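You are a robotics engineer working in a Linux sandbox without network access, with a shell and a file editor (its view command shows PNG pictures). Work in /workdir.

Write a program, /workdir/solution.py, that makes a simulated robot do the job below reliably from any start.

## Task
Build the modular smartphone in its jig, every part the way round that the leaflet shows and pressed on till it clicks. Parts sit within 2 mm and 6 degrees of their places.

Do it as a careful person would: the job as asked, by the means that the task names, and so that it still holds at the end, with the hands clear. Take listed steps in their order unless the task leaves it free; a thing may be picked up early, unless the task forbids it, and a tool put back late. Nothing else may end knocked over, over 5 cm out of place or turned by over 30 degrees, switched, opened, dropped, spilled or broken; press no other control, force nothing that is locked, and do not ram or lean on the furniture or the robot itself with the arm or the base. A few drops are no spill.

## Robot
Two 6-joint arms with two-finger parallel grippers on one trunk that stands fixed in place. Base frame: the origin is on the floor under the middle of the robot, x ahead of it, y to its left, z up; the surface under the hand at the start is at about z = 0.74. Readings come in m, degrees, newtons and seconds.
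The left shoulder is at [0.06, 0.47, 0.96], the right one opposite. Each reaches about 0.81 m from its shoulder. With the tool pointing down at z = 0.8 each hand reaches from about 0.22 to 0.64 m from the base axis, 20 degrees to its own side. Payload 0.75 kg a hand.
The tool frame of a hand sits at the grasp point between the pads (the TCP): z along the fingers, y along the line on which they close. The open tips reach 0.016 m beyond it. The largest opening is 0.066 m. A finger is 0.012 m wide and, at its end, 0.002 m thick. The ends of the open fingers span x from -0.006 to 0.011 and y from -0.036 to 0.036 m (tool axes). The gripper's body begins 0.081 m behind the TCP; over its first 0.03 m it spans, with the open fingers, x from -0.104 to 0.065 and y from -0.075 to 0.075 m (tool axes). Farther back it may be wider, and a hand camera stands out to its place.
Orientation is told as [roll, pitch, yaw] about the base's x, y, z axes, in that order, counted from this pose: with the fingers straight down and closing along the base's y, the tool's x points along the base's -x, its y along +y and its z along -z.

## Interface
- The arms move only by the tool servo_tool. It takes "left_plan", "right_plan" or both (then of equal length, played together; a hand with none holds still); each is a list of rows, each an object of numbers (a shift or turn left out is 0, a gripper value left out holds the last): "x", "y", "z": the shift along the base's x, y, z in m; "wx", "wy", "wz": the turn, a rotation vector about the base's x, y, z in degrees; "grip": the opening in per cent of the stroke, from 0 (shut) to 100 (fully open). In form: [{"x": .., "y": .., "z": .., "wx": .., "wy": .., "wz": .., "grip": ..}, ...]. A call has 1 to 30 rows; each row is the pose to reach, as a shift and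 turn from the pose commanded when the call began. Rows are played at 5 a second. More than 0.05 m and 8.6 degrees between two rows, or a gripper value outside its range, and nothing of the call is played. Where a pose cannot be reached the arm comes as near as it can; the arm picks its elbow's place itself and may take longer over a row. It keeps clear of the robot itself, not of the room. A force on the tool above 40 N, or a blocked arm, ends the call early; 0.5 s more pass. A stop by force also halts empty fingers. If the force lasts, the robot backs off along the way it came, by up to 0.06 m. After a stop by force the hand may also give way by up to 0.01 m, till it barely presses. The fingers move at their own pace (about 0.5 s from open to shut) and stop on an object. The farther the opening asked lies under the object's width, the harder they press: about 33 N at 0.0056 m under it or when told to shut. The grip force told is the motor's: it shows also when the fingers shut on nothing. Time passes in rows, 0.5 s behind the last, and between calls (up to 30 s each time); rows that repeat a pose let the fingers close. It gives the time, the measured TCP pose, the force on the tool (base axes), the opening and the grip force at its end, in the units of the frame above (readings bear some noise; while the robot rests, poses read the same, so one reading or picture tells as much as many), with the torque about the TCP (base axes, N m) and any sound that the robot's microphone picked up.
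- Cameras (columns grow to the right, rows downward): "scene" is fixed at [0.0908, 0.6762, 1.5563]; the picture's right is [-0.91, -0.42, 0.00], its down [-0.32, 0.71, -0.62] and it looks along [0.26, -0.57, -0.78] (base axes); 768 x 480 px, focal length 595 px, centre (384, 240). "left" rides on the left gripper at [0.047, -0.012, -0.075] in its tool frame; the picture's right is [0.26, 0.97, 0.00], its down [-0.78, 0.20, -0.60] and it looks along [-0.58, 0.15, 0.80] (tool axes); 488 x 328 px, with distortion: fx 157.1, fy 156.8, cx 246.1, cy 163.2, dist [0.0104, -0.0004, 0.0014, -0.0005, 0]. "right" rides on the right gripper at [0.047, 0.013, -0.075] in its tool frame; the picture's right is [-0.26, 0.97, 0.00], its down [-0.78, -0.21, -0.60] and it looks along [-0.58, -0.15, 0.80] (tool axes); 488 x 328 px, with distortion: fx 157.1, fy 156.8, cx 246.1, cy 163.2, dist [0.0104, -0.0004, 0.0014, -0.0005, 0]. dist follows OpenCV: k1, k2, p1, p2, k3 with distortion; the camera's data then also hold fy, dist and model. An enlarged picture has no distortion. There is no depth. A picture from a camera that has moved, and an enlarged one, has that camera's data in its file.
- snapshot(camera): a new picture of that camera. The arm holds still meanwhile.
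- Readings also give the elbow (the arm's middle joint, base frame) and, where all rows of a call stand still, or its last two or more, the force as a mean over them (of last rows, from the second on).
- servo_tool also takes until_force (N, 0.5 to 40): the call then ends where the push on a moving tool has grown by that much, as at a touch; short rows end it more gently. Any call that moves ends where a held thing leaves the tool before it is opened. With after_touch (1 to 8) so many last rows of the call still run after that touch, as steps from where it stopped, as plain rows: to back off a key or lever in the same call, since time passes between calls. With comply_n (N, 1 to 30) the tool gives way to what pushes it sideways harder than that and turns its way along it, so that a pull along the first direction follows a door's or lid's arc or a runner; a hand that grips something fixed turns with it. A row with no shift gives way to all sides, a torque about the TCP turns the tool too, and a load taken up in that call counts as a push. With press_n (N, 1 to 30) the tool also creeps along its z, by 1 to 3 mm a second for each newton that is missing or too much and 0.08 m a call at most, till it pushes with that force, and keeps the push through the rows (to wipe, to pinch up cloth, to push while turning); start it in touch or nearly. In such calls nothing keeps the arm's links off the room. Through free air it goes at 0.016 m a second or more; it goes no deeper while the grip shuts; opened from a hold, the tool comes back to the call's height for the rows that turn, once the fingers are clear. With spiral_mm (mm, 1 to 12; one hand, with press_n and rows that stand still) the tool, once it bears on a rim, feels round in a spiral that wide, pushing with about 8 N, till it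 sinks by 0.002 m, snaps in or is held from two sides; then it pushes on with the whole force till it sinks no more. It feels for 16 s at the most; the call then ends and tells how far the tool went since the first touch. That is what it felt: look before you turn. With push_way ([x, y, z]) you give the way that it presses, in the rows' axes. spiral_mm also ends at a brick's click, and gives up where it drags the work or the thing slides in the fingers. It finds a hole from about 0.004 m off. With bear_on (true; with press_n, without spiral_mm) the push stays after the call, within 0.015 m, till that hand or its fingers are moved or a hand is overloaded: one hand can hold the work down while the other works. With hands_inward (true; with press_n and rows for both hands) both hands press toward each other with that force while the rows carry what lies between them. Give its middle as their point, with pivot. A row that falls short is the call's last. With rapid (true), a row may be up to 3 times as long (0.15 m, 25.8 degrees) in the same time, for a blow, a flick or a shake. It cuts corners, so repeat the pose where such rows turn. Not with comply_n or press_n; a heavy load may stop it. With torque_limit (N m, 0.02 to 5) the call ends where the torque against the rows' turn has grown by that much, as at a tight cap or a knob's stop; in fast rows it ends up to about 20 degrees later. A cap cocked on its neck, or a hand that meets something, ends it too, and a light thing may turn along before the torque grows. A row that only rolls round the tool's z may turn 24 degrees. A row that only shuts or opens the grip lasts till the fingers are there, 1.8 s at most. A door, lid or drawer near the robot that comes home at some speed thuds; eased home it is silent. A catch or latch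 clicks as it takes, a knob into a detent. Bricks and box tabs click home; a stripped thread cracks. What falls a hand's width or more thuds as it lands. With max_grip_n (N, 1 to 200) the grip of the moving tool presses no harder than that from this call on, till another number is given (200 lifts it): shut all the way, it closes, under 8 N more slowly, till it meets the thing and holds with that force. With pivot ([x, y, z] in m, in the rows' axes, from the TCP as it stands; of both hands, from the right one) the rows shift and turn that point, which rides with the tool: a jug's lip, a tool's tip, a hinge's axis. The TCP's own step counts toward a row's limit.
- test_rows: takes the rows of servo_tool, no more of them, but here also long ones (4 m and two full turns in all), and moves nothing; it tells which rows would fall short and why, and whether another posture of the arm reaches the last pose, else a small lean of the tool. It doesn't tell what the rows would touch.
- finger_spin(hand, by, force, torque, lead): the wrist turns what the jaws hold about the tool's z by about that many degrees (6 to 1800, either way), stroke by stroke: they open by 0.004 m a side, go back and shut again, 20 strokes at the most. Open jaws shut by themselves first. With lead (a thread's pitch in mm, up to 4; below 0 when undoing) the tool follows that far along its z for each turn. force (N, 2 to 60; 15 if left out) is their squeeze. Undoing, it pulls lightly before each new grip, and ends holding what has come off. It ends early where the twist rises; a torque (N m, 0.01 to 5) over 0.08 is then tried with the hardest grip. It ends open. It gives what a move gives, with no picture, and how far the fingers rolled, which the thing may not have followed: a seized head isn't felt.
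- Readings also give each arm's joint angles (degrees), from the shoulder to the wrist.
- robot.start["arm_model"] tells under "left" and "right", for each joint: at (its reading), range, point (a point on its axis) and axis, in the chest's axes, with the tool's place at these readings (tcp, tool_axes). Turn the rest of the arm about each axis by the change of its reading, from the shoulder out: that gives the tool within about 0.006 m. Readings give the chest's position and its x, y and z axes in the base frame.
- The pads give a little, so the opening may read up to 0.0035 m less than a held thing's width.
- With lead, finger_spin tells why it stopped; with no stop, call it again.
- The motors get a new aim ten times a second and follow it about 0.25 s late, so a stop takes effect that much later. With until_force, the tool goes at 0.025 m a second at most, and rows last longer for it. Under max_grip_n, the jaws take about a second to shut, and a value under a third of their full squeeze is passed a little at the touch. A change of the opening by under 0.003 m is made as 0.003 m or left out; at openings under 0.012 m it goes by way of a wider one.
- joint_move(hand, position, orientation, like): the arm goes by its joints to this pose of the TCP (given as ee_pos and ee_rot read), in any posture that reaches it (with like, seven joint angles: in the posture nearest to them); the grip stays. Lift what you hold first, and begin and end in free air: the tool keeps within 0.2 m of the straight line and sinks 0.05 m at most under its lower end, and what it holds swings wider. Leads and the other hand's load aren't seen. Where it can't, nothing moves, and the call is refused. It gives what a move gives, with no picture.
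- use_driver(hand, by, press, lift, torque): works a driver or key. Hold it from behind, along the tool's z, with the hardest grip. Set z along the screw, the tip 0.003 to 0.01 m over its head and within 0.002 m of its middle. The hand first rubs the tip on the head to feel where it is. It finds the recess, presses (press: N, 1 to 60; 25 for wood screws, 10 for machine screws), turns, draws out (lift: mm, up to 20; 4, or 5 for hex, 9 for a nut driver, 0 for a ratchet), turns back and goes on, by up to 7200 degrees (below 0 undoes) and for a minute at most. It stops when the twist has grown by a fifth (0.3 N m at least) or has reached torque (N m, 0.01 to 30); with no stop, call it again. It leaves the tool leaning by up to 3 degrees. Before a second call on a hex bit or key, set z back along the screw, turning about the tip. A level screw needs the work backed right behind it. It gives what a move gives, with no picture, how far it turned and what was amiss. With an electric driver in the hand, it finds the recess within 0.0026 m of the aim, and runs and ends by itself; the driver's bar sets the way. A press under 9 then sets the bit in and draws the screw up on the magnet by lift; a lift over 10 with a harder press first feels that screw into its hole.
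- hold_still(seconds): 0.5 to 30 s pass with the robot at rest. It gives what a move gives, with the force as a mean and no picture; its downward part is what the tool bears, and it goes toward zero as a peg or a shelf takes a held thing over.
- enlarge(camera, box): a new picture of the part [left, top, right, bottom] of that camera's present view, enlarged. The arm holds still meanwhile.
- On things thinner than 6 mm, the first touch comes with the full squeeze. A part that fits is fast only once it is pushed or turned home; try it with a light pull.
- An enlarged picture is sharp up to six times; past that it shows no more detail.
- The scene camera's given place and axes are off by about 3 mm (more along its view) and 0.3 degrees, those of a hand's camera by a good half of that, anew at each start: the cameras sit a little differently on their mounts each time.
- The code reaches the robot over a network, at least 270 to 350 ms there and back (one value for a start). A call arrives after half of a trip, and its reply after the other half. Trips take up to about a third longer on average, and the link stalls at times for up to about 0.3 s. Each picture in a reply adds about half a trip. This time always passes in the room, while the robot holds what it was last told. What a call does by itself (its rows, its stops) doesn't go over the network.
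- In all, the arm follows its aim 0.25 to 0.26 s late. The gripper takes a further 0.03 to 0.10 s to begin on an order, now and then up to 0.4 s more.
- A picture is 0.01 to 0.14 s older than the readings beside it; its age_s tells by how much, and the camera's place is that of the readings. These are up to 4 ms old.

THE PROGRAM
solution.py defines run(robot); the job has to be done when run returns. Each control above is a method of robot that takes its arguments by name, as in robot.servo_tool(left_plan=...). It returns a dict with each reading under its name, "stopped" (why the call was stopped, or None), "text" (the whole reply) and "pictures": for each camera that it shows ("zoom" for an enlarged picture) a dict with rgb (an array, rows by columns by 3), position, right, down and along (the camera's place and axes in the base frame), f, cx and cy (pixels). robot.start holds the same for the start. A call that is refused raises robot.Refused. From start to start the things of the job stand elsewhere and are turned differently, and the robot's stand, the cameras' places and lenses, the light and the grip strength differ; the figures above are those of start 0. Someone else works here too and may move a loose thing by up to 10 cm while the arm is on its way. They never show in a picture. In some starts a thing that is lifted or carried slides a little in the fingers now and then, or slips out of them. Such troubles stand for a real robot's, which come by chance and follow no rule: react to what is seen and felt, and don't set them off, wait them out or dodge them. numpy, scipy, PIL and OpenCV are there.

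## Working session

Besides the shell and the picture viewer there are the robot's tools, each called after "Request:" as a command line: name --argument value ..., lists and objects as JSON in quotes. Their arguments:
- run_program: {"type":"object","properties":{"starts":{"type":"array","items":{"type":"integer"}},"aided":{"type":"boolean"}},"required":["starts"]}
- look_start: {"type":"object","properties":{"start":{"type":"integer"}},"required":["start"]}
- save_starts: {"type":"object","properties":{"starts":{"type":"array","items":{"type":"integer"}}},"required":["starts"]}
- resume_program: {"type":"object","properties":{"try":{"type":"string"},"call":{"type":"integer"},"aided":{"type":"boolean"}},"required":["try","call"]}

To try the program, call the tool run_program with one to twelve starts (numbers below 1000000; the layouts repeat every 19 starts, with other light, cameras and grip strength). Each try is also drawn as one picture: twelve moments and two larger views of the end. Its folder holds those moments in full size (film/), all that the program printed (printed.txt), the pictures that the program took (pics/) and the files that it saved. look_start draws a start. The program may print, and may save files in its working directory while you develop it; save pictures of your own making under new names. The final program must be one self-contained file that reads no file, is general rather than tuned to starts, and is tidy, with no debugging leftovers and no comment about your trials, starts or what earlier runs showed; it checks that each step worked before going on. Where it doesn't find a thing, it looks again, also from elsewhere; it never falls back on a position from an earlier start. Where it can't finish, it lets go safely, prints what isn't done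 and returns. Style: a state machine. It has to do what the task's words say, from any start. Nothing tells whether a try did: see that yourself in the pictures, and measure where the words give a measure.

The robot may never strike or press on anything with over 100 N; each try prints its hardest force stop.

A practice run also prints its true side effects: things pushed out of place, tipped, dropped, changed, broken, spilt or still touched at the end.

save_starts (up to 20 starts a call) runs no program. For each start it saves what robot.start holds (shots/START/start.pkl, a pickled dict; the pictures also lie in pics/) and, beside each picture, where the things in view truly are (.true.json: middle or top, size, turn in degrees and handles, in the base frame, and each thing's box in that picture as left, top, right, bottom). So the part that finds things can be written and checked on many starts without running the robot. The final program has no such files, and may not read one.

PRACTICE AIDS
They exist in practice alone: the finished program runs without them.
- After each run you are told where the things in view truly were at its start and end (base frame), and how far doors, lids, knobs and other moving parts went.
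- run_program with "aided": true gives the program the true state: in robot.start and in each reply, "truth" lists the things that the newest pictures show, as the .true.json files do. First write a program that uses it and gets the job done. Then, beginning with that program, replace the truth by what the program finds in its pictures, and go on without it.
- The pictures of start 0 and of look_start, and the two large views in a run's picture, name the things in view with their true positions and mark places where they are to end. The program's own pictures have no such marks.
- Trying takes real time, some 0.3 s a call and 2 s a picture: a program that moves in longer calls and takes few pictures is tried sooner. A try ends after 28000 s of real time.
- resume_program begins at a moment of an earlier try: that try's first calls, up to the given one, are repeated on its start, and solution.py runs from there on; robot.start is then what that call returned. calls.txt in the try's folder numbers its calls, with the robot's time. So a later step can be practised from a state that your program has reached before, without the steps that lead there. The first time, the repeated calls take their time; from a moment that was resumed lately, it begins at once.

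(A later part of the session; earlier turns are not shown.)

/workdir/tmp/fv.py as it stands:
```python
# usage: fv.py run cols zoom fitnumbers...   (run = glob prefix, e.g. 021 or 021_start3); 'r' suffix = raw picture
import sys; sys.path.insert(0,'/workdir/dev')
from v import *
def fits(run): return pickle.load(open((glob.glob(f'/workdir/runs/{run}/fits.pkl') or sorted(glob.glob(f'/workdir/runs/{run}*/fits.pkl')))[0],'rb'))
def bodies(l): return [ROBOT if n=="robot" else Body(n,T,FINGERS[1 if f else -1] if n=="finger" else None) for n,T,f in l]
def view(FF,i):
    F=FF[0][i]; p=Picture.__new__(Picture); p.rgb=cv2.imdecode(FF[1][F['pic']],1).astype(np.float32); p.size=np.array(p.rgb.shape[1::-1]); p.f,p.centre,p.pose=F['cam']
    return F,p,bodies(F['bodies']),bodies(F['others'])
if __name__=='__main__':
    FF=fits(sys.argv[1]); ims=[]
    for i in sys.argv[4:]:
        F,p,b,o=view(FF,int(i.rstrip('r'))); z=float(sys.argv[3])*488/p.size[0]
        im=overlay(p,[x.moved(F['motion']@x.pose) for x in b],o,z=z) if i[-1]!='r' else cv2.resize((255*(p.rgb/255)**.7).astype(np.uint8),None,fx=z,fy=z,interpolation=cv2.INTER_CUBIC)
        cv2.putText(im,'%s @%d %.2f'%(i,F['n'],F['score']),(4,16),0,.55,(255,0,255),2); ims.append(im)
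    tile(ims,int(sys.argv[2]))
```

```bash
cd /workdir; cat dev/p3_arm.py; cat dev/dbg.py; cat dev/mk.sh; cat tmp/drop.py; ls runs | tail -30
```

```text
# -------------------------------------------------------------------- arms

UPPER_ARM, FOREARM, HAND = 305.9, 300.0, 199.7
STROKE = 66.0
TOUCH = 3.0  # N that tell that a hand bears on something
SHOULDER = np.eye(6)[1]
# For each joint, in degrees: how far its aim has to lead before it overcomes its friction,
# and how far it strays from move to move.
STICKING = np.array([0.22, 0.25, 0.4, 0.03, 0.03, 0.3])
STRAYING = np.array([0.12, 0.12, 0.2, 0.13, 0.22, 0.15])
STIFFNESS = np.radians([43, 265, 227, 78, 37, 10])  # N m to the degree
WEIGHTS = np.array([9.1, 4.7, 2.3])  # N at the elbow, the wrist and the tool that make the arm sag
# The outermost points of a wrist and a hand with open fingers, from the middle between its fingertips.
HAND_POINTS = np.array([(x, side * y, z) for side in (-1, 0, 1) for x, y, z in (
    (-104, 20, -108), (-85, 20, -106), (-66, 20, -104), (-28, 72, -95), (20, 72, -95), (60, 15, -91), (39, 20, -76),
    (-20, 58, -68), (19, 58, -75), (-18, 52, -50), (15, 54, -50), (30, 20, -140), (30, 20, -175))], float)


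class Trouble(Exception):
    """A step didn't work."""


class Arm:
    """One arm with its hand and camera.

    tip is the true pose of the middle between the fingertips' ends. It is reckoned from the readings,
    the joints' offsets that were learnt from pictures, and what the last picture left over.
    """

    def __init__(self, robot, side):
        self.robot, self.side = robot, side
        start = robot.start
        self.shoulder = 1000 * (start["chest position"] + np.array(start["arm_model"][side]["point"][1]) @ start["chest axes"])
        self.offsets, self.shift, self.turn = np.zeros(6), np.eye(4), np.eye(4)
        self.displacement, self.doubt = np.zeros(3), np.diag([1.5, 1.5, 1.5, 3, 3, 3, 5, 5, 5]) ** 2
        self.held, self.oriented = None, False
        self.clicks, self.pops = 0, []  # how often a catch was heard to take, and where the hand was when one let go
        self.keep_off = 20.0  # from the robot and the leaflet
        self.relax()
        self.tip_in_tool = pose((TIP_X, 0, TIP_Z))
        self.read(start)
        self.first_view = Picture(start["pictures"][side])
        self.mount = inverse(self.forward(self.joints)) @ self.first_view.pose

    def forward(self, joints):
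        """The tool's pose for these angles: waist, shoulder, elbow, roll, pitch and twist."""
        upper = about("ZY", joints[:2])
        fore = upper @ about("y", joints[2])
        hand = fore @ about("ZYZ", joints[3:])
        return pose(self.shoulder + UPPER_ARM * upper[:, 2] + FOREARM * fore[:, 2] + HAND * hand[:, 2], hand)

    def backward(self, tool):
        """The angles for a pose of the tool, or for each of a list of poses."""
        x, y, z = (tool[..., :3, 3] - HAND * tool[..., :3, 2] - self.shoulder).T
        elbow = np.arccos(np.clip((x * x + y * y + z * z - UPPER_ARM ** 2 - FOREARM ** 2) / (2 * UPPER_ARM * FOREARM), -1, 1))
        lift = np.arctan2(np.hypot(x, y), z) - np.arctan2(FOREARM * np.sin(elbow), UPPER_ARM + FOREARM * np.cos(elbow))
        waist = np.arctan2(y, x)
        xs, ys, zs = (about("zy", -np.degrees([waist, lift + elbow]).T) @ tool[..., :3, :3]).T
        return np.degrees([waist, lift, elbow, np.arctan2(zs[1], zs[0]), np.arccos(zs[2]), np.arctan2(ys[2], -xs[2])]).T

    def true_tool(self, joints):
        return self.shift @ self.forward(joints + self.offsets) @ self.turn

    def joints_for(self, tip):
        return self.backward(inverse(self.shift) @ tip @ inverse(self.turn @ self.tip_in_tool)) - self.offsets

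    @property
    def tip(self):
        return self.tip_at(self.joints)

    @property
    def view(self):
        return self.first_view.moved(self.true_tool(self.joints) @ self.mount)

    def bodies(self):
        """The fingers, and what they hold."""
        tool = self.true_tool(self.joints)
        return fingers(tool, self.opening) + ([self.held.moved(self.tip @ self.held.pose)] if self.held else [])

    def photo(self, points):
        return enlarge(self.robot, self.side, self.view, points)

    def learn(self, tool, doubt):
        """Takes in where a picture shows the tool to be, with that doubt along and about the base's axes."""
        def miss(errors):
            return difference(pose(errors[6:]) @ self.forward(self.joints + errors[:6]), tool)
        errors = before = np.r_[self.offsets, self.displacement]
        for _ in range(3):
            slopes = np.transpose([miss(errors + step) - miss(errors - step) for step in 0.5 * np.eye(9)])
            gain = self.doubt @ slopes.T @ np.linalg.inv(slopes @ self.doubt @ slopes.T + np.diag(doubt) ** 2)
            errors = before - gain @ (miss(errors) + slopes @ (before - errors))
        self.doubt = self.doubt - gain @ slopes @ self.doubt + 0.001 * np.eye(9)
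        self.offsets, self.displacement, self.oriented = errors[:6], errors[6:], True
        model = self.forward(self.joints + self.offsets)
        self.shift, self.turn = pose((tool - model)[:3, 3]), pose(turn=model[:3, :3].T @ tool[:3, :3])

    def calibrate(self):
        """Finds the open fingertips in the camera's picture."""
        tool = self.true_tool(self.joints)
        picture = self.photo(apply(tool, [(x, y, TIP_Z) for x in (-12, 12) for y in (-42, 42)]))
        starts = [tool @ pose((x, y, 0)) @ inverse(tool) for x in (0, -3, 3) for y in (0, -3, 3)]
        fits = [Fit(picture, self.bodies(), [], self.tip, (3, 3, 3, 0.05, 0.05, 0.05), (20, 12, 6, 3, 2), start) for start in starts]
        fit = max(fits, key=lambda fit: fit.score)
        if fit.score > 0.68:
            self.mount = inverse(fit.motion @ tool) @ picture.pose
        return fit.score > 0.68

    def tip_at(self, joints):
        return self.true_tool(joints) @ self.tip_in_tool

    def miss(self, tip):
        return difference(self.tip, tip)

    def levers(self, joints):
        """How the fingertips move along and about the base's axes for a degree of each joint."""
        return np.transpose([difference(self.tip_at(joints + step), self.tip_at(joints - step)) for step in 0.5 * np.eye(6)])

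    def leaning(self, force):
        """How far the joints' aims have to lead for the fingertips to push down with this force."""
        return -np.degrees(force * self.levers(self.joints)[2]) / 1000 / STIFFNESS

    def command_for(self, joints):
        """The pose to be commanded for the sagging arm to rest at these angles."""
        def energy(angles):
            tool = self.forward(angles)
            return WEIGHTS @ (UPPER_ARM * np.cos(np.radians(angles[1])), tool[2, 3] - HAND * tool[2, 2], tool[2, 3]) / 1000
        torques = np.degrees([energy(joints + step) - energy(joints - step) for step in 0.5 * np.eye(6)])
        return self.forward(joints + torques / STIFFNESS)

    def sticking(self, joints):
        """The shoulder sticks the more, the farther the arm reaches out."""
        return self.friction + SHOULDER * np.linalg.norm((self.forward(joints)[:3, 3] - self.shoulder)[:2]) / 1000

    def read(self, reply):
        side = self.side
        turn = about("xyz", reply[side + "_ee_rot"]) @ np.diag([-1.0, 1.0, -1.0])
        self.joints = self.backward(pose(1000 * np.array(reply[side + "_ee_pos"]), turn))
        self.force = np.array(reply.get(side + "_mean force", reply[side + "_wrist_force"]))
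        self.opening = 1000 * reply[side + "_grip_width"]
        self.squeezing = reply[side + "_grasp_force"] > 3 and self.opening > 2
        heard = "".join(line for line in reply["text"].splitlines() if line.startswith("heard"))
        self.clicks += heard.count("snap") + heard.count("click")
        self.pops += [self.tip[:3, 3]] * heard.count("pop")

    def play(self, aims, opening=None):
        """Leads the joints' aim through these angles, a row for each, or more where the step is long."""
        played = [self.joints + self.lead]
        for joints in aims:
            step = np.linalg.norm(difference(self.forward(joints), self.forward(played[-1])).reshape(2, 3), axis=1)
            played += list(np.linspace(played[-1], joints, 2 + int(np.max(step / (40, 7))))[1:])
        grip = {} if opening is None else {"grip": float(np.clip(100 * opening / STROKE, 0, 100))}
        for first in range(0, len(played) - 1, 30):
            start, *tools = [self.command_for(joints) for joints in played[first:first + 31]]
            steps = [(difference(tool, start) / (1000, 1000, 1000, 1, 1, 1)).round(6).tolist() for tool in tools]
            rows = [dict(zip(("x", "y", "z", "wx", "wy", "wz"), step), **grip) for step in steps]
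            reply = self.robot.servo_tool(**{self.side + "_plan": rows})
            self.read(reply)
            self.keep_off += 5 * ("robot's body" in reply["text"])
            if reply["stopped"] or "out of reach" in reply["text"]:
                self.relax()
                raise Trouble(reply["stopped"] or "the arm falls short")
        self.lead = played[-1] - self.joints

    def relax(self):
        """Forgets what was learnt about the joints' aims and friction."""
        self.lead, self.friction = np.zeros(6), STICKING.copy()
        self.unsure = np.array([np.diag([1.0, 0.4 * band]) ** 2 for band in STICKING])

    def follow(self, path, ways, opening=None):
        """Moves through these angles in free air. Each joint is led by its friction in the way that it
        goes, and is left at rest in the end. Where the joints stop tells about their aims and friction."""
        travelled = np.abs(path[-1] - self.joints).max()
        aims = [joints + way * self.sticking(joints) for joints, way in zip([self.joints, *path], [ways[0], *ways])]
        self.play(aims + aims[-1:] * 2 + [path[-1]], opening)
        self.unsure += np.diag([0.03 + min(0.03 * travelled, 0.7), 0.01]) ** 2
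        slopes = np.c_[np.ones(6), ways[-1]]
        spread = np.einsum("jab,jb->ja", self.unsure, slopes)
        noise = STRAYING ** 2 + ((1 - np.abs(ways[-1])) * 2 * self.friction) ** 2
        gain = spread / (np.sum(spread * slopes, axis=1) + noise)[:, None]
        self.unsure -= gain[:, :, None] * spread[:, None, :]
        self.friction = np.clip(self.friction + gain[:, 1] * self.lead, 0, 3 * STICKING)
        self.lead = self.lead * (1 - gain[:, 0])

    def lowest(self, tip):
        """The height of the lowest point of the hand at that pose, or of what it holds."""
        return apply(tip, np.vstack([HAND_POINTS, self.held.corners() if self.held else np.zeros(3)]))[:, 2].min()

    def line(self, start, end):
        """Joint angles close together between these two. The wrist keeps over a straight line,
        and rises where the turning hand would dip."""
        first, last = self.forward(start), self.forward(end)
        heights = [self.lowest(self.tip_at(joints)) for joints in (start, end)]
        path = [start]
        for share in np.linspace(0, 1, 31)[1:]:
            blend = first + share * (last - first)
            tool = pose(blend[:3, 3] - HAND * blend[:3, 2] + HAND * unit(blend[:3, 2]), np.c_[blend[:3, :2], unit(blend[:3, 2])])
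            joints = np.r_[self.backward(tool)[:5], start[5] + share * (end[5] - start[5])]
            dip = np.interp(share, (0, 1), heights) - self.lowest(self.tip_at(joints))
            path.append(self.backward(raised(self.forward(joints), max(dip, 0))))

    def travel(self, *tips, opening=None):
        """Goes through these poses on straight lines."""
        path, ways = [self.joints], []
        for tip in tips:
            line = self.line(path[-1], self.joints_for(tip))
            tools = [self.forward(joints) for joints in line]
            steps = np.array([difference(a, b) for a, b in zip(tools, tools[1:])]).reshape(-1, 2, 3)
            rows = np.r_[0, np.cumsum((np.linalg.norm(steps, axis=2) / (20, 6)).max(1))]
            marks = np.linspace(0, rows[-1], int(rows[-1]) + 2)
            leg = np.transpose([np.interp(marks, rows, angles) for angles in line.T])
            path += list(leg[1:])
            ways += list(np.clip(np.diff(leg, axis=0) / 0.08, -1, 1))
        self.follow(path[1:], ways, opening)

    def nearest(self, tip, slack):
        """The joint angles for a short move. Waist, elbow and twist stick, so they stay where they
        are nearly right, and the wrist makes up for it."""
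        joints = self.joints_for(tip)
        free = np.abs(joints - self.joints) >= slack * np.array([0.25, 0, 0.6, 0, 0, 0.5])
        joints = np.where(free, joints, self.joints)
        weights = np.array([1, 1, 1, 0.05, 0.05, 0.3])
        wanted = weights * difference(tip, self.tip_at(joints))
        joints[free] += np.linalg.lstsq(weights[:, None] * self.levers(joints)[:, free], wanted, rcond=None)[0]
        return joints

    def step(self, tip, slack=1.0):
        """A short, slow move."""
        joints = self.nearest(tip, slack)
        rows = 1 + int(np.linalg.norm(self.miss(tip)[:3]) / 2.5)
        self.follow(np.linspace(self.joints, joints, rows + 1)[1:], [np.clip((joints - self.joints) / 0.08, -1, 1)] * rows)

    def settle(self, tip, tolerance, touch=0.0):
        """Short moves till the fingertips are within tolerance of that pose: sideways, upright and in degrees.
        It will also do if they bear on something up to touch mm above it."""
        for attempt in range(20):
            miss, allowed = self.miss(tip), np.array(tolerance)[[0, 0, 1, 2, 2, 2]] * (1 + attempt / 15)
            if np.all(np.abs(miss) <= allowed):
                return
            if self.force[2] > 5 and 0 < miss[2] < touch and np.all(np.abs(np.delete(miss / allowed, 2)) < 2):
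                return self.relax()
            if self.force[2] > 8 and attempt:
                break
            self.step(tip)
        self.relax()
        raise Trouble("the hand doesn't come to its place")

    def land(self, tip, slack):
        """Sinks from a little above, by the shoulder alone, till the fingertips or what they hold bear at
        about that pose. Tells whether they do."""
        joints = self.nearest(tip, slack)
        sticking, poised = self.sticking(joints), np.where(SHOULDER, self.joints, joints)
        aims = [poised + np.clip((joints - self.joints) / 0.08, -1, 1) * sticking * (1 - SHOULDER)] * 2 + [poised + SHOULDER * sticking]
        for beyond in (2, 4.5, 7):
            end = joints + SHOULDER * (sticking + self.leaning(2.5) - beyond / self.levers(joints)[2, 1])
            self.play(aims + list(np.linspace(aims[-1], end, 6)[1:]) + [end] * 2)
            if self.force[2] > TOUCH or self.miss(tip)[2] < -2:
                break
            aims = [end]
        return self.force[2] > TOUCH

    def landings(self, target, slack, tries):
        """Lands at the pose that target() gives, and as long as the caller asks for more, lifts and lands
        again, aiming off by what the landings missed so far."""
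        missed = np.zeros(3)
        for attempt in range(tries):
            aim = pose(-missed / (attempt + 2)) @ target()
            self.land(aim, slack)
            missed[:2] += np.clip(self.miss(aim)[:2], -2, 2)
            yield attempt
            self.step(raised(target(), max(self.miss(target())[2], 0) + 4))

    def bears_at(self, height):
        """A picture tells least well how far off the held part is. Corrects that by the height at which it is
        known to bear, and tells whether it was about there."""
        part = self.bodies()[-1].pose
        ray, below = part[:3, 3] - self.view.pose[:3, 3], height - part[2, 3]
        self.held.pose = inverse(self.tip) @ pose(0.6 * np.clip(below, -2.5, 2.5) * ray / ray[2]) @ part
        return abs(below) < 2

    def press(self, forces):
        """Pushes down with one force after the other till something clicks or the fingertips slide, and eases off."""
        joints, start, clicks, lean = self.joints, self.tip, self.clicks, self.leaning(1.0)
        poised = joints + SHOULDER * self.sticking(joints)
        for low, high in zip([4, *forces], forces):
            self.play([poised + force * lean for force in [*np.linspace(low, high, 4), high, high]])
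            if self.clicks > clicks or self.force[2] > 31 or np.hypot(*self.miss(start)[:2]) > 1.8:
                break
        self.play([poised + share * high * lean for share in (0.6, 0.3, 0)] + [self.joints] * 2)

    def ease_off(self):
        self.play([self.joints] * 2)

    def grip(self, opening):
        self.play([self.joints + self.lead] * 3, opening)
"""development harness: logs calls, fits and states"""
import sys; sys.path.insert(0,'/workdir/dev')
import numpy as np, pickle, os, time, cv2, traceback, functools
np.set_printoptions(precision=2,suppress=True,linewidth=200)
CAP=2600
class Cap(BaseException): pass
class Logged:
    def __init__(s,robot): s._r=robot; s.start=robot.start; s.Refused=robot.Refused; s.log=[]; s.n=0; s.last=robot.start; s.truth=None
    def __getattr__(s,name):
        f=getattr(s._r,name)
        def call(**k):
            if s.n>=CAP: say('== cap [] @%d'%s.n); raise Cap()
            s.n+=1; r=f(**k)
            s.log.append((s.n,name,k,{a:b for a,b in r.items() if a not in('pictures',)}))
            if 'time' in r: s.last=r
            if r.get('truth'): s.truth=r['truth']
            extra=[l for l in r['text'].split('\n') if l.startswith(('heard','stopped','Stopped')) or 'out of reach' in l]
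            if extra or r.get('stopped'): say('   !!',s.n,r.get('stopped'),extra)
            return r
        return call
import io
STATES={}
class P(pickle.Pickler):
    def persistent_id(s,o):
        if isinstance(o,Logged): return ('robot',0)
        if isinstance(o,np.ndarray) and o.ndim==3 and o.size>1e5: return ('rgb',0)
        if isinstance(o,list):
            import sol
            for k,v in sol.SHAPES.items():
                if v is o: return ('shape',k)
def dumps(o):
    f=io.BytesIO(); P(f).dump(o); return f.getvalue()
def loads(b,robot):
    import sol
    class U(pickle.Unpickler):
        def persistent_load(s,k): return robot if k[0]=='robot' else sol.SHAPES[k[1]] if k[0]=='shape' else None
    return U(io.BytesIO(b)).load()
def resume(robot,run,n,name):
    import glob
    A=loads(pickle.load(open(sorted(glob.glob(f'/workdir/runs/{run}*/states.pkl'))[0],'rb'))[n,name],robot); robot.n=n
    for o,d in [(A,dict(presses=0,failed=[],hold_seen=True)),(A.bench,dict(misses=[],lost={},hints=[]))]+[(a,dict(pops=[],keep_off=20.,squeezing=False)) for a in A.bench.arms]:
        for k,v in d.items(): o.__dict__.setdefault(k,v)
    A.survey=getattr(A,name); return A
FITS=[]; PICS=[]; LOG=sys.stdout
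def say(*a): print(*a,file=LOG,flush=True)
def patch(sol,robot):
    init=sol.Fit.__init__
    def new(self,picture,bodies,others,frame,doubt,reaches,start=np.eye(4)):
        init(self,picture,bodies,others,frame,doubt,reaches,start)
        if not PICS or PICS[-1][0] is not picture.rgb:
            if PICS: PICS[-1][0]=None
            PICS.append([picture.rgb,cv2.imencode('.png',picture.rgb.astype(np.uint8))[1]])
        lite=lambda B:[(x.name,x.pose,x.solids is sol.FINGERS[1]) for x in B]
        FITS.append(dict(n=robot.n,pic=len(PICS)-1,cam=(picture.f,picture.centre,picture.pose),bodies=lite(bodies),others=lite(others),frame=frame,doubt=doubt,reaches=reaches,start=start,motion=self.motion,score=self.score,found=self.found))
        say('      fit#%d @%d'%(len(FITS)-1,robot.n),bodies[0].name,'%.2f'%self.score,sol.to_vector(sol.inverse(frame)@self.motion@frame))
    sol.Fit.__init__=new
    def wrap(cls,name,after):
        f=getattr(cls,name)
        @functools.wraps(f)
        def g(self,*a,**k):
            n=robot.n
            try: return f(self,*a,**k)
            finally: after(self,name,robot.n-n,*a)
        setattr(cls,name,g)
    def moved(arm,name,calls,*a):
        tips=[x for x in a if isinstance(x,np.ndarray) and x.shape==(4,4)]
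        say('    %s %s @%d (%d)'%(arm.side[0].upper(),name,robot.n,calls),arm.miss(tips[-1]) if tips else arm.tip[:3,3],'Fz %.1f open %.1f'%(arm.force[2],arm.opening),'r %.0f'%np.hypot(*(arm.tip[:3,3]-arm.shoulder)[:2]))
    for n in('travel','settle','land','press','grip','ease_off'): wrap(sol.Arm,n,moved)
    def state(name):
        f=getattr(sol.Assembly,name)
        @functools.wraps(f)
        def g(self):
            say('== %s %s @%d t=%.0f'%(name,self.to_do[:1],robot.n,robot.last['time']))
            self.__dict__.pop('survey',None)
            if name in('plan','set_down','press','find','recover'): STATES[robot.n,name]=dumps(self)
            try: r=f(self)
            except sol.Trouble as t: say('   TROUBLE',t); raise
            if name=='plan' and r==self.pick: say('   route',self.arm.side,'tilt %.0f'%(180-sol.tilt_of(self.part.pose@self.route.grip)),'width',self.route.width,'+',self.route.spare,'cost %.1f'%self.route.cost,self.route.purpose,'' if self.route.purpose=='seat' else '%s lean %.0f hand %.0f'%(self.route.goal[:3,3],sol.tilt_of(self.route.goal),180-sol.tilt_of(self.route.goal@self.route.grip)),'from',self.part.pose[:3,3],'yaw %.0f tilt %.0f'%(sol.yaw_of(self.part.pose),sol.tilt_of(self.part.pose)))
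            if name=='inspect' and self.to_do[0] in self.bench.things: say('   in seat',sol.to_vector(sol.inverse(self.bench.seat(self.to_do[0]))@self.part.pose))
            return r
        setattr(sol.Assembly,name,g)
    for n,f in list(vars(sol.Assembly).items()):
        if callable(f) and f.__code__.co_argcount==1 and not n.startswith('_') and n not in('run',): state(n)
def harness(robot,sol,body):
    global LOG
    LOG=open('log.txt','w')
    r=Logged(robot); patch(sol,r)
    try: body(r)
    except Cap: print('call cap reached')
    finally:
        LOG.flush(); pickle.dump(STATES,open('states.pkl','wb'))
        pickle.dump((robot.start,r.log),open('log.pkl','wb')); pickle.dump((FITS,[p[1] for p in PICS]),open('fits.pkl','wb'))
#!/bin/bash
# mk.sh [run call state]: builds sol.py and a logging solution.py
cd /workdir; python dev/build.py
if [ -n "$1" ]; then B="dbg.resume(robot,'$1',$2,'$3').run()"; else B="Assembly(robot).run()"; fi
cat > solution.py <<EOT
import sys; sys.path.insert(0,'/workdir/dev')
import dbg, sol
from sol import *
def run(robot): dbg.harness(robot,sol,body)
def body(robot): $B
EOT
import sys; sys.path.insert(0,'/workdir/dev')
import dbg, sol, pickle, os
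from sol import *
from dbg import say
def run(robot): dbg.harness(robot,sol,body)
seed=int(os.getcwd().split('start')[-1].split('_')[0]); rng=np.random.default_rng(seed)
DONE=set()
def body(robot):
    orig=Assembly.set_down
    def set_down(A):
        b,arm,name=A.bench,A.arm,A.to_do[0]
        if name in DONE or rng.random()<.3: DONE.add(name); return orig(A)
        DONE.add(name)
        tip=raised(A.route.goal@inverse(arm.held.pose),23); b.park(b.arms[arm is b.arms[0]])
        ends=[pose(np.maximum((CLEAR-e[0,3],0,CARRY-arm.lowest(e)),0))@e for e in (arm.tip,tip)]
        line=arm.line(arm.joints_for(ends[0]),arm.joints_for(ends[1])); L=np.linalg.norm((ends[1]-ends[0])[:3,3])
        k=int(np.clip(30*(rng.uniform(25,90)/L if rng.random()<.6 else rng.uniform(.5,1)),1,30))
        arm.travel(ends[0],arm.tip_at(line[k])); say('DROP',name,arm.tip[:3,3]); arm.grip(A.route.width+8); arm.grip(0)
        raise Trouble('dropped on purpose')
    Assembly.set_down=set_down
    Assembly(robot).run()
036_start55
036_start6
037_start22
037_start31
037_start41
037_start42
037_start43
037_start45
037_start53
037_start6
038_start21
038_start27
038_start31
038_start42
038_start47
038_start48
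038_start49
038_start52
038_start54
038_start56
039_start47
040_start31
041_start26
041_start28
041_start34
041_start35
041_start36
041_start38
041_start39
041_start51
```

```bash
cd /workdir; grep -n "^== \|TROUBLE\|route\|DROP" runs/041_start26/log.txt | tail -60 | cut -c1-220; cat tmp/gcost.py
```

```text
2527:== plan ['flex strip'] @1009 t=2337
2528:   route right tilt 0 width 7.1 + 15 cost 4.0 rest [296.08 -32.17 740.  ] lean 0 hand 0 from [ 374.   -168.07  752.  ] yaw -113 tilt 0
2529:== pick ['flex strip'] @1009 t=2337
2543:DROP flex strip [ 362.68 -145.15  793.18]
2546:== recover ['flex strip'] @1021 t=2364
2547:== find ['flex strip'] @1022 t=2366
3007:== plan ['flex strip'] @1048 t=2422
3008:   route right tilt 0 width 2.8900000000000015 + 15 cost 36.1 rest [ 397.91 -170.89  747.79] lean 90 hand 0 from [ 364.   -144.48  747.79] yaw -120 tilt 90
3009:== pick ['flex strip'] @1048 t=2422
3022:== missed ['flex strip'] @1051 t=2432
3023:== find ['flex strip'] @1051 t=2432
3928:== plan ['flex strip'] @1113 t=2641
3929:   route right tilt 8 width 2.8900000000000015 + 15 cost 37.4 rest [ 294.79 -132.34  743.55] lean 90 hand 8 from [ 364.12 -144.48  747.79] yaw -120 tilt 90
3930:== pick ['flex strip'] @1113 t=2641
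3943:== missed ['flex strip'] @1116 t=2653
3944:== find ['flex strip'] @1116 t=2653
5292:== plan ['flex strip'] @1204 t=2925
5293:   TROUBLE out of reach
5294:== recover ['flex strip'] @1204 t=2925
5295:== find ['flex strip'] @1205 t=2935
5347:== plan ['flex strip'] @1207 t=2938
5348:   TROUBLE out of reach
5349:== recover ['flex strip'] @1207 t=2938
5350:== survey ['flex strip'] @1208 t=2948
5375:== plan ['flex strip'] @1223 t=2998
5376:   TROUBLE out of reach
5377:== recover ['flex strip'] @1223 t=2998
5378:== find ['flex strip'] @1224 t=3005
5430:== plan ['flex strip'] @1226 t=3009
5431:   TROUBLE out of reach
5432:== recover ['flex strip'] @1226 t=3009
5433:== find ['flex strip'] @1227 t=3019
5485:== plan ['flex strip'] @1229 t=3021
5486:   TROUBLE out of reach
5487:== recover ['flex strip'] @1229 t=3021
5488:== survey ['flex strip'] @1230 t=3031
5513:== plan ['flex strip'] @1245 t=3082
5514:   TROUBLE out of reach
5515:== recover ['flex strip'] @1245 t=3082
5516:== find ['flex strip'] @1246 t=3089
5560:== plan ['flex strip'] @1248 t=3094
5561:   TROUBLE out of reach
5562:== recover ['flex strip'] @1248 t=3094
5563:== find ['flex strip'] @1249 t=3103
5607:== plan ['flex strip'] @1251 t=3105
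5608:   TROUBLE out of reach
5609:== recover ['flex strip'] @1251 t=3105
5610:== survey ['flex strip'] @1252 t=3114
5635:== plan ['flex strip'] @1267 t=3166
5636:   TROUBLE out of reach
5637:== recover ['flex strip'] @1267 t=3166
5638:== find ['flex strip'] @1268 t=3174
5690:== plan ['flex strip'] @1270 t=3179
5691:   TROUBLE out of reach
5692:== recover ['flex strip'] @1270 t=3179
5693:== find ['flex strip'] @1271 t=3190
5737:== plan ['flex strip'] @1273 t=3192
5738:   TROUBLE out of reach
5739:== give_up ['flex strip'] @1273 t=3192
5740:== finish ['flex strip'] @1273 t=3192
# gc.py run call: cost table of the grips at a plan state
import sys; sys.path.insert(0,'/workdir/dev')
from v import *
import dbg
class R: start=None; Refused=Exception
def state(run,n,name='plan'): return dbg.loads(pickle.load(open(f'/workdir/runs/{run}/states.pkl','rb'))[n,name],R)
if __name__=='__main__':
  A=state(sys.argv[1],int(sys.argv[2])); b=A.bench; part=A.part; others=b.besides([part]); g=Grips(part); tips=part.pose@g.poses
  print(part.name,part.pose[:3,3],yaw_of(part.pose),tilt_of(part.pose),'in jig',apply(inverse(b.jig),part.middle),len(A.failed))
  cr=np.array([3*crowding(tips,g.widths+s-1,others)+c for s,c in SPARES.items()]); f=sum(6*likeness(tips,t) for t in A.failed)+0*g.costs
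  for arm in b.arms:
    s=strain(arm,tips,b.jig)+headroom(tips,others); tot=s+cr.min(0)+g.costs+f; n=len(TILTS)*2
    for h in range(len(tot)//n):
        k=h*n+tot[h*n:h*n+n].argmin(); print(arm.side,'hold',h,'w %.0f tilt %d strain %.1f crowd'%(g.widths[k],TILTS[k%len(TILTS)],s[k]),cr[:,k].round(1),'cost %.1f failed %.1f total %.1f'%(g.costs[k],f[k],tot[k]))
  t=time.time(); r=Route(part,b.seat(part.name),others,b.arms,b.jig,b.front,A.failed); T=part.pose@r.grip
  print('route',r.arm.side,r.purpose,'cost %.1f tilt %.0f width %.0f +%d'%(r.cost,180-tilt_of(T),r.width,r.spare),'tip in jig',apply(inverse(b.jig),T[:3,3]),'axis',(inverse(b.jig)@T)[:3,2],'%.0f s'%(time.time()-t))
```

```bash
cd /workdir; grep -n "^== \|TROUBLE\|route\|DROP" runs/041_start35/log.txt | grep -n -A45 "plan \['speaker" | head -70 | cut -c1-220
```

```text
197:1855:== plan ['speaker'] @737 t=1594
198-1856:   route right tilt 12 width 18.0 + 15 cost 4.2 rest [294.22   1.91 740.  ] lean 0 hand 12 from [527.41 -62.57 752.  ] yaw -80 tilt 0
199-1857:== pick ['speaker'] @737 t=1594
200-1866:== missed ['speaker'] @742 t=1613
201-1867:== find ['speaker'] @742 t=1613
202:1921:== plan ['speaker'] @746 t=1626
203-1922:   route right tilt 40 width 18.0 + 15 cost 14.3 turn [534.39 -27.95 746.67] lean 10 hand 40 from [533.71 -34.26 758.23] yaw -12 tilt 90
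204-1923:== pick ['speaker'] @746 t=1626
205-1948:   TROUBLE the fingers didn't close on the part
206-1949:== recover ['speaker'] @756 t=1658
207-1950:== find ['speaker'] @757 t=1664
208:1996:== plan ['speaker'] @760 t=1667
209-1997:   route right tilt 40 width 28.0 + 15 cost 44.0 turn [525.07 -16.46 753.24] lean 90 hand 50 from [539.75 -31.29 749.  ] yaw -102 tilt 180
210-1998:== pick ['speaker'] @760 t=1667
211-2011:== lay_down ['speaker'] @769 t=1696
212-2017:== find ['speaker'] @776 t=1716
213:2063:== plan ['speaker'] @779 t=1722
214-2064:   route right tilt 23 width 28.0 + 15 cost 21.0 rest [412.73 -46.33 753.24] lean 90 hand 24 from [524.5  -15.3  753.52] yaw -175 tilt 91
215-2065:== pick ['speaker'] @779 t=1722
216-2088:   TROUBLE the fingers didn't close on the part
217-2089:== recover ['speaker'] @794 t=1770
218-2090:== find ['speaker'] @795 t=1773
219:2136:== plan ['speaker'] @799 t=1786
220-2137:   route left tilt 32 width 4.6200000000000045 + 15 cost 24.0 rest [263.81   4.18 749.  ] lean 90 hand 32 from [524.5 -15.3 753.5] yaw -174 tilt 91
221-2138:== pick ['speaker'] @799 t=1786
222-2163:   TROUBLE the fingers didn't close on the part
223-2164:== recover ['speaker'] @815 t=1834
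224-2165:== survey ['speaker'] @816 t=1838
225:2190:== plan ['speaker'] @832 t=1888
226-2191:   route right tilt 25 width 28.0 + 15 cost 21.8 rest [412.73 -46.4  753.24] lean 90 hand 28 from [525.82 -14.77 766.18] yaw -140 tilt 93
227-2192:== pick ['speaker'] @832 t=1888
228-2214:== set_down ['speaker'] @845 t=1928
229-2233:== release ['speaker'] @855 t=1942
230-2235:== inspect ['speaker'] @857 t=1948
231:2248:== plan ['speaker'] @860 t=1949
232-2249:   route right tilt 43 width 28.0 + 15 cost 15.4 turn [462.46  -7.96 746.57] lean 15 hand 35 from [413.2  -45.78 753.67] yaw 118 tilt 93
233-2250:== pick ['speaker'] @860 t=1949
234-2273:== lay_down ['speaker'] @871 t=1983
235-2279:== find ['speaker'] @877 t=2001
236:2325:== plan ['speaker'] @880 t=2007
237-2326:   route left tilt 16 width 18.0 + 15 cost 2.7 seat  from [461.88  -9.8  744.08] yaw 39 tilt 0
238-2327:== pick ['speaker'] @880 t=2007
239-2341:== set_down ['speaker'] @892 t=2041
240-2358:== release ['speaker'] @903 t=2059
241-2360:== inspect ['speaker'] @905 t=2064
242:2367:== plan ['speaker'] @908 t=2066
243-2368:== press ['speaker'] @908 t=2066
244:2376:== plan ['speaker'] @918 t=2092
245-2377:== advance ['speaker'] @918 t=2092
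246-2378:== plan ['flex strip'] @918 t=2092
247-2379:   route left tilt 4 width 7.1 + 15 cost 0.6 seat  from [376.94 -34.44 752.  ] yaw -80 tilt 0
248-2380:== pick ['flex strip'] @918 t=2092
249-2394:DROP flex strip [402.47  27.32 794.25]
250-2397:== recover ['flex strip'] @931 t=2119
251-2398:== find ['flex strip'] @932 t=2121
252-2452:== plan ['flex strip'] @936 t=2129
253-2453:   route left tilt 2 width 7.1 + 15 cost 0.3 seat  from [403.01  28.89 743.41] yaw -82 tilt 2
254-2454:== pick ['flex strip'] @936 t=2129
255-2473:== set_down ['flex strip'] @945 t=2150
256-2498:== release ['flex strip'] @965 t=2183
257-2500:== inspect ['flex strip'] @967 t=2189
258-2509:== plan ['flex strip'] @970 t=2191
259-2510:== press ['flex strip'] @970 t=2191
260-2518:== plan ['flex strip'] @978 t=2211
261-2519:== advance ['flex strip'] @978 t=2211
262-2520:== plan ['back shell'] @978 t=2211
263-2521:   route left tilt 0 width 33.4 + 15 cost 0.3 seat  from [311.69 225.77 739.99] yaw -102 tilt 0
264-2522:== pick ['back shell'] @978 t=2211
265-2534:DROP back shell [370.95 228.72 805.71]
266-2537:== recover ['back shell'] @991 t=2239
```

```bash
cd /workdir; sed -n 2543,2560p runs/041_start26/log.txt | cut -c1-200; sed -n 3007,3024p runs/041_start26/log.txt | cut -c1-200; sed -n 3928,3945p runs/041_start26/log.txt | cut -c1-200; cat tmp/pv.py
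```

```text
DROP flex strip [ 362.68 -145.15  793.18]
    R grip @1020 (1) [ 362.79 -145.13  793.27] Fz -0.1 open 15.1 r 444
    R grip @1021 (1) [ 362.79 -145.03  793.27] Fz -0.3 open 0.0 r 444
== recover ['flex strip'] @1021 t=2364
== find ['flex strip'] @1022 t=2366
    R travel @1023 (1) [ 0.96  1.73  0.2   0.12 -0.07 -0.11] Fz -1.1 open 65.9 r 446
      fit#1796 @1024 right board 0.96 [-0.09 -0.08  0.68  0.12 -0.04  0.1 ]
      fit#1797 @1024 right board 0.96 [-0.08 -0.08  0.68  0.12 -0.04  0.1 ]
      fit#1798 @1025 flex strip 0.69 [-0.5  -0.31  0.15  0.08  0.09  0.16]
      fit#1799 @1025 flex strip 0.70 [-0.07 -0.02  0.09  0.05  0.07  0.02]
      fit#1800 @1025 flex strip 0.69 [-0.03 -0.   -0.01 -0.    0.02 -0.05]
      fit#1801 @1025 flex strip 0.40 [-1.76 -7.24 -0.24 -0.14 -0.01  0.34]
      fit#1802 @1025 flex strip 0.41 [ 0.04  0.02 -0.19 -0.08 -0.02  0.  ]
      fit#1803 @1025 flex strip 0.41 [ 0.03  0.05 -0.06 -0.02 -0.01  0.04]
      fit#1804 @1025 flex strip 0.15 [ 3.3  -2.31  0.02 -0.    0.05  0.33]
      fit#1805 @1025 flex strip 0.32 [ 1.03  0.6  -0.05  0.11  0.03 -0.02]
      fit#1806 @1025 flex strip 0.29 [ 0.34  0.01 -0.02 -0.09 -0.26 -0.43]
      fit#1807 @1025 flex strip 0.12 [ 3.58 -1.81 -0.05  0.05  0.06  0.24]
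== plan ['flex strip'] @1048 t=2422
   route right tilt 0 width 2.8900000000000015 + 15 cost 36.1 rest [ 397.91 -170.89  747.79] lean 90 hand 0 from [ 364.   -144.48  747.79] yaw -120 tilt 90
== pick ['flex strip'] @1048 t=2422
    R travel @1049 (1) [-0.52  0.26 -0.55 -0.04  0.5  -0.13] Fz -0.4 open 18.3 r 446
      fit#2246 @1050 right board 0.93 [-1.26  1.03  0.46  0.1  -0.06 -0.09]
      fit#2247 @1050 right board 0.93 [-1.26  1.03  0.46  0.1  -0.06 -0.09]
      fit#2248 @1051 flex strip 0.47 [ 0.21  0.3  -0.01 -0.    0.01 -0.07]
      fit#2249 @1051 flex strip 0.47 [ 0.2   0.3  -0.   -0.    0.01 -0.07]
      fit#2250 @1051 flex strip 0.47 [ 0.21  0.3  -0.   -0.    0.01 -0.07]
      fit#2251 @1051 flex strip 0.47 [ 0.21  0.3  -0.01 -0.    0.01 -0.07]
      fit#2252 @1051 flex strip 0.47 [ 0.2   0.3  -0.   -0.    0.01 -0.07]
      fit#2253 @1051 flex strip 0.47 [ 0.21  0.3  -0.   -0.    0.01 -0.07]
      fit#2254 @1051 flex strip 0.50 [ 0.17  0.26  0.15 -0.05  0.44 -0.06]
      fit#2255 @1051 flex strip 0.50 [ 0.17  0.25  0.17  0.03  0.53 -0.05]
      fit#2256 @1051 flex strip 0.50 [ 0.17  0.26  0.15 -0.05  0.45 -0.06]
== missed ['flex strip'] @1051 t=2432
== find ['flex strip'] @1051 t=2432
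    R travel @1052 (1) [ 0.01  0.63 -0.33  0.09 -0.07  0.4 ] Fz -1.4 open 65.9 r 446
== plan ['flex strip'] @1113 t=2641
   route right tilt 8 width 2.8900000000000015 + 15 cost 37.4 rest [ 294.79 -132.34  743.55] lean 90 hand 8 from [ 364.12 -144.48  747.79] yaw -120 tilt 90
== pick ['flex strip'] @1113 t=2641
    R travel @1114 (1) [ 0.64 -0.42  0.77  0.17  0.07 -0.56] Fz -0.4 open 18.3 r 439
      fit#3139 @1115 right board 0.90 [-0.01  0.7   0.34  0.08  0.01 -0.04]
      fit#3140 @1115 right board 0.90 [-0.01  0.7   0.34  0.08  0.01 -0.04]
      fit#3141 @1116 flex strip 0.45 [-0.11 -0.03  0.09  0.01 -0.03 -0.14]
      fit#3142 @1116 flex strip 0.44 [-0.11 -0.03  0.09  0.   -0.03 -0.13]
      fit#3143 @1116 flex strip 0.45 [-0.11 -0.03  0.09  0.   -0.03 -0.14]
      fit#3144 @1116 flex strip 0.45 [-0.11 -0.03  0.09  0.01 -0.03 -0.14]
      fit#3145 @1116 flex strip 0.44 [-0.11 -0.03  0.09  0.   -0.03 -0.13]
      fit#3146 @1116 flex strip 0.45 [-0.11 -0.03  0.09  0.   -0.03 -0.14]
      fit#3147 @1116 flex strip 0.46 [-0.11 -0.02  0.25 -0.13 -0.31 -0.11]
      fit#3148 @1116 flex strip 0.46 [-0.12 -0.05  0.34 -0.12 -0.34 -0.14]
      fit#3149 @1116 flex strip 0.45 [-0.12 -0.05  0.32 -0.09 -0.33 -0.14]
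== missed ['flex strip'] @1116 t=2653
== find ['flex strip'] @1116 t=2653
    R travel @1117 (1) [ 0.12  1.67 -0.96  0.1  -0.11  0.63] Fz -0.3 open 65.9 r 447
# pv.py cols zoom run:call[:r] ... : best fit of the picture taken at that call
from fv import *
ims=[]; cache={}
for a in sys.argv[3:]:
    run,n,*raw=a.split(':'); n=int(n)
    if run not in cache: cache={run:fits(run)}
    FF=cache[run]; m=min(F['n'] for F in FF[0] if F['n']>=n); i=max((i for i,F in enumerate(FF[0]) if F['n']==m),key=lambda i:FF[0][i]['score'])
    F,p,b,o=view(FF,i); z=float(sys.argv[2])*488/p.size[0]
    im=overlay(p,[x.moved(F['motion']@x.pose) for x in b],o,z=z) if not raw else cv2.resize((255*(p.rgb/255)**.7).astype(np.uint8),None,fx=z,fy=z,interpolation=cv2.INTER_CUBIC)
    cv2.putText(im,'%s #%d @%d %.2f'%(run[-2:],i,F['n'],F['score']),(4,16),0,.55,(255,0,255),2); ims.append(im)
tile(ims,int(sys.argv[1]))
```

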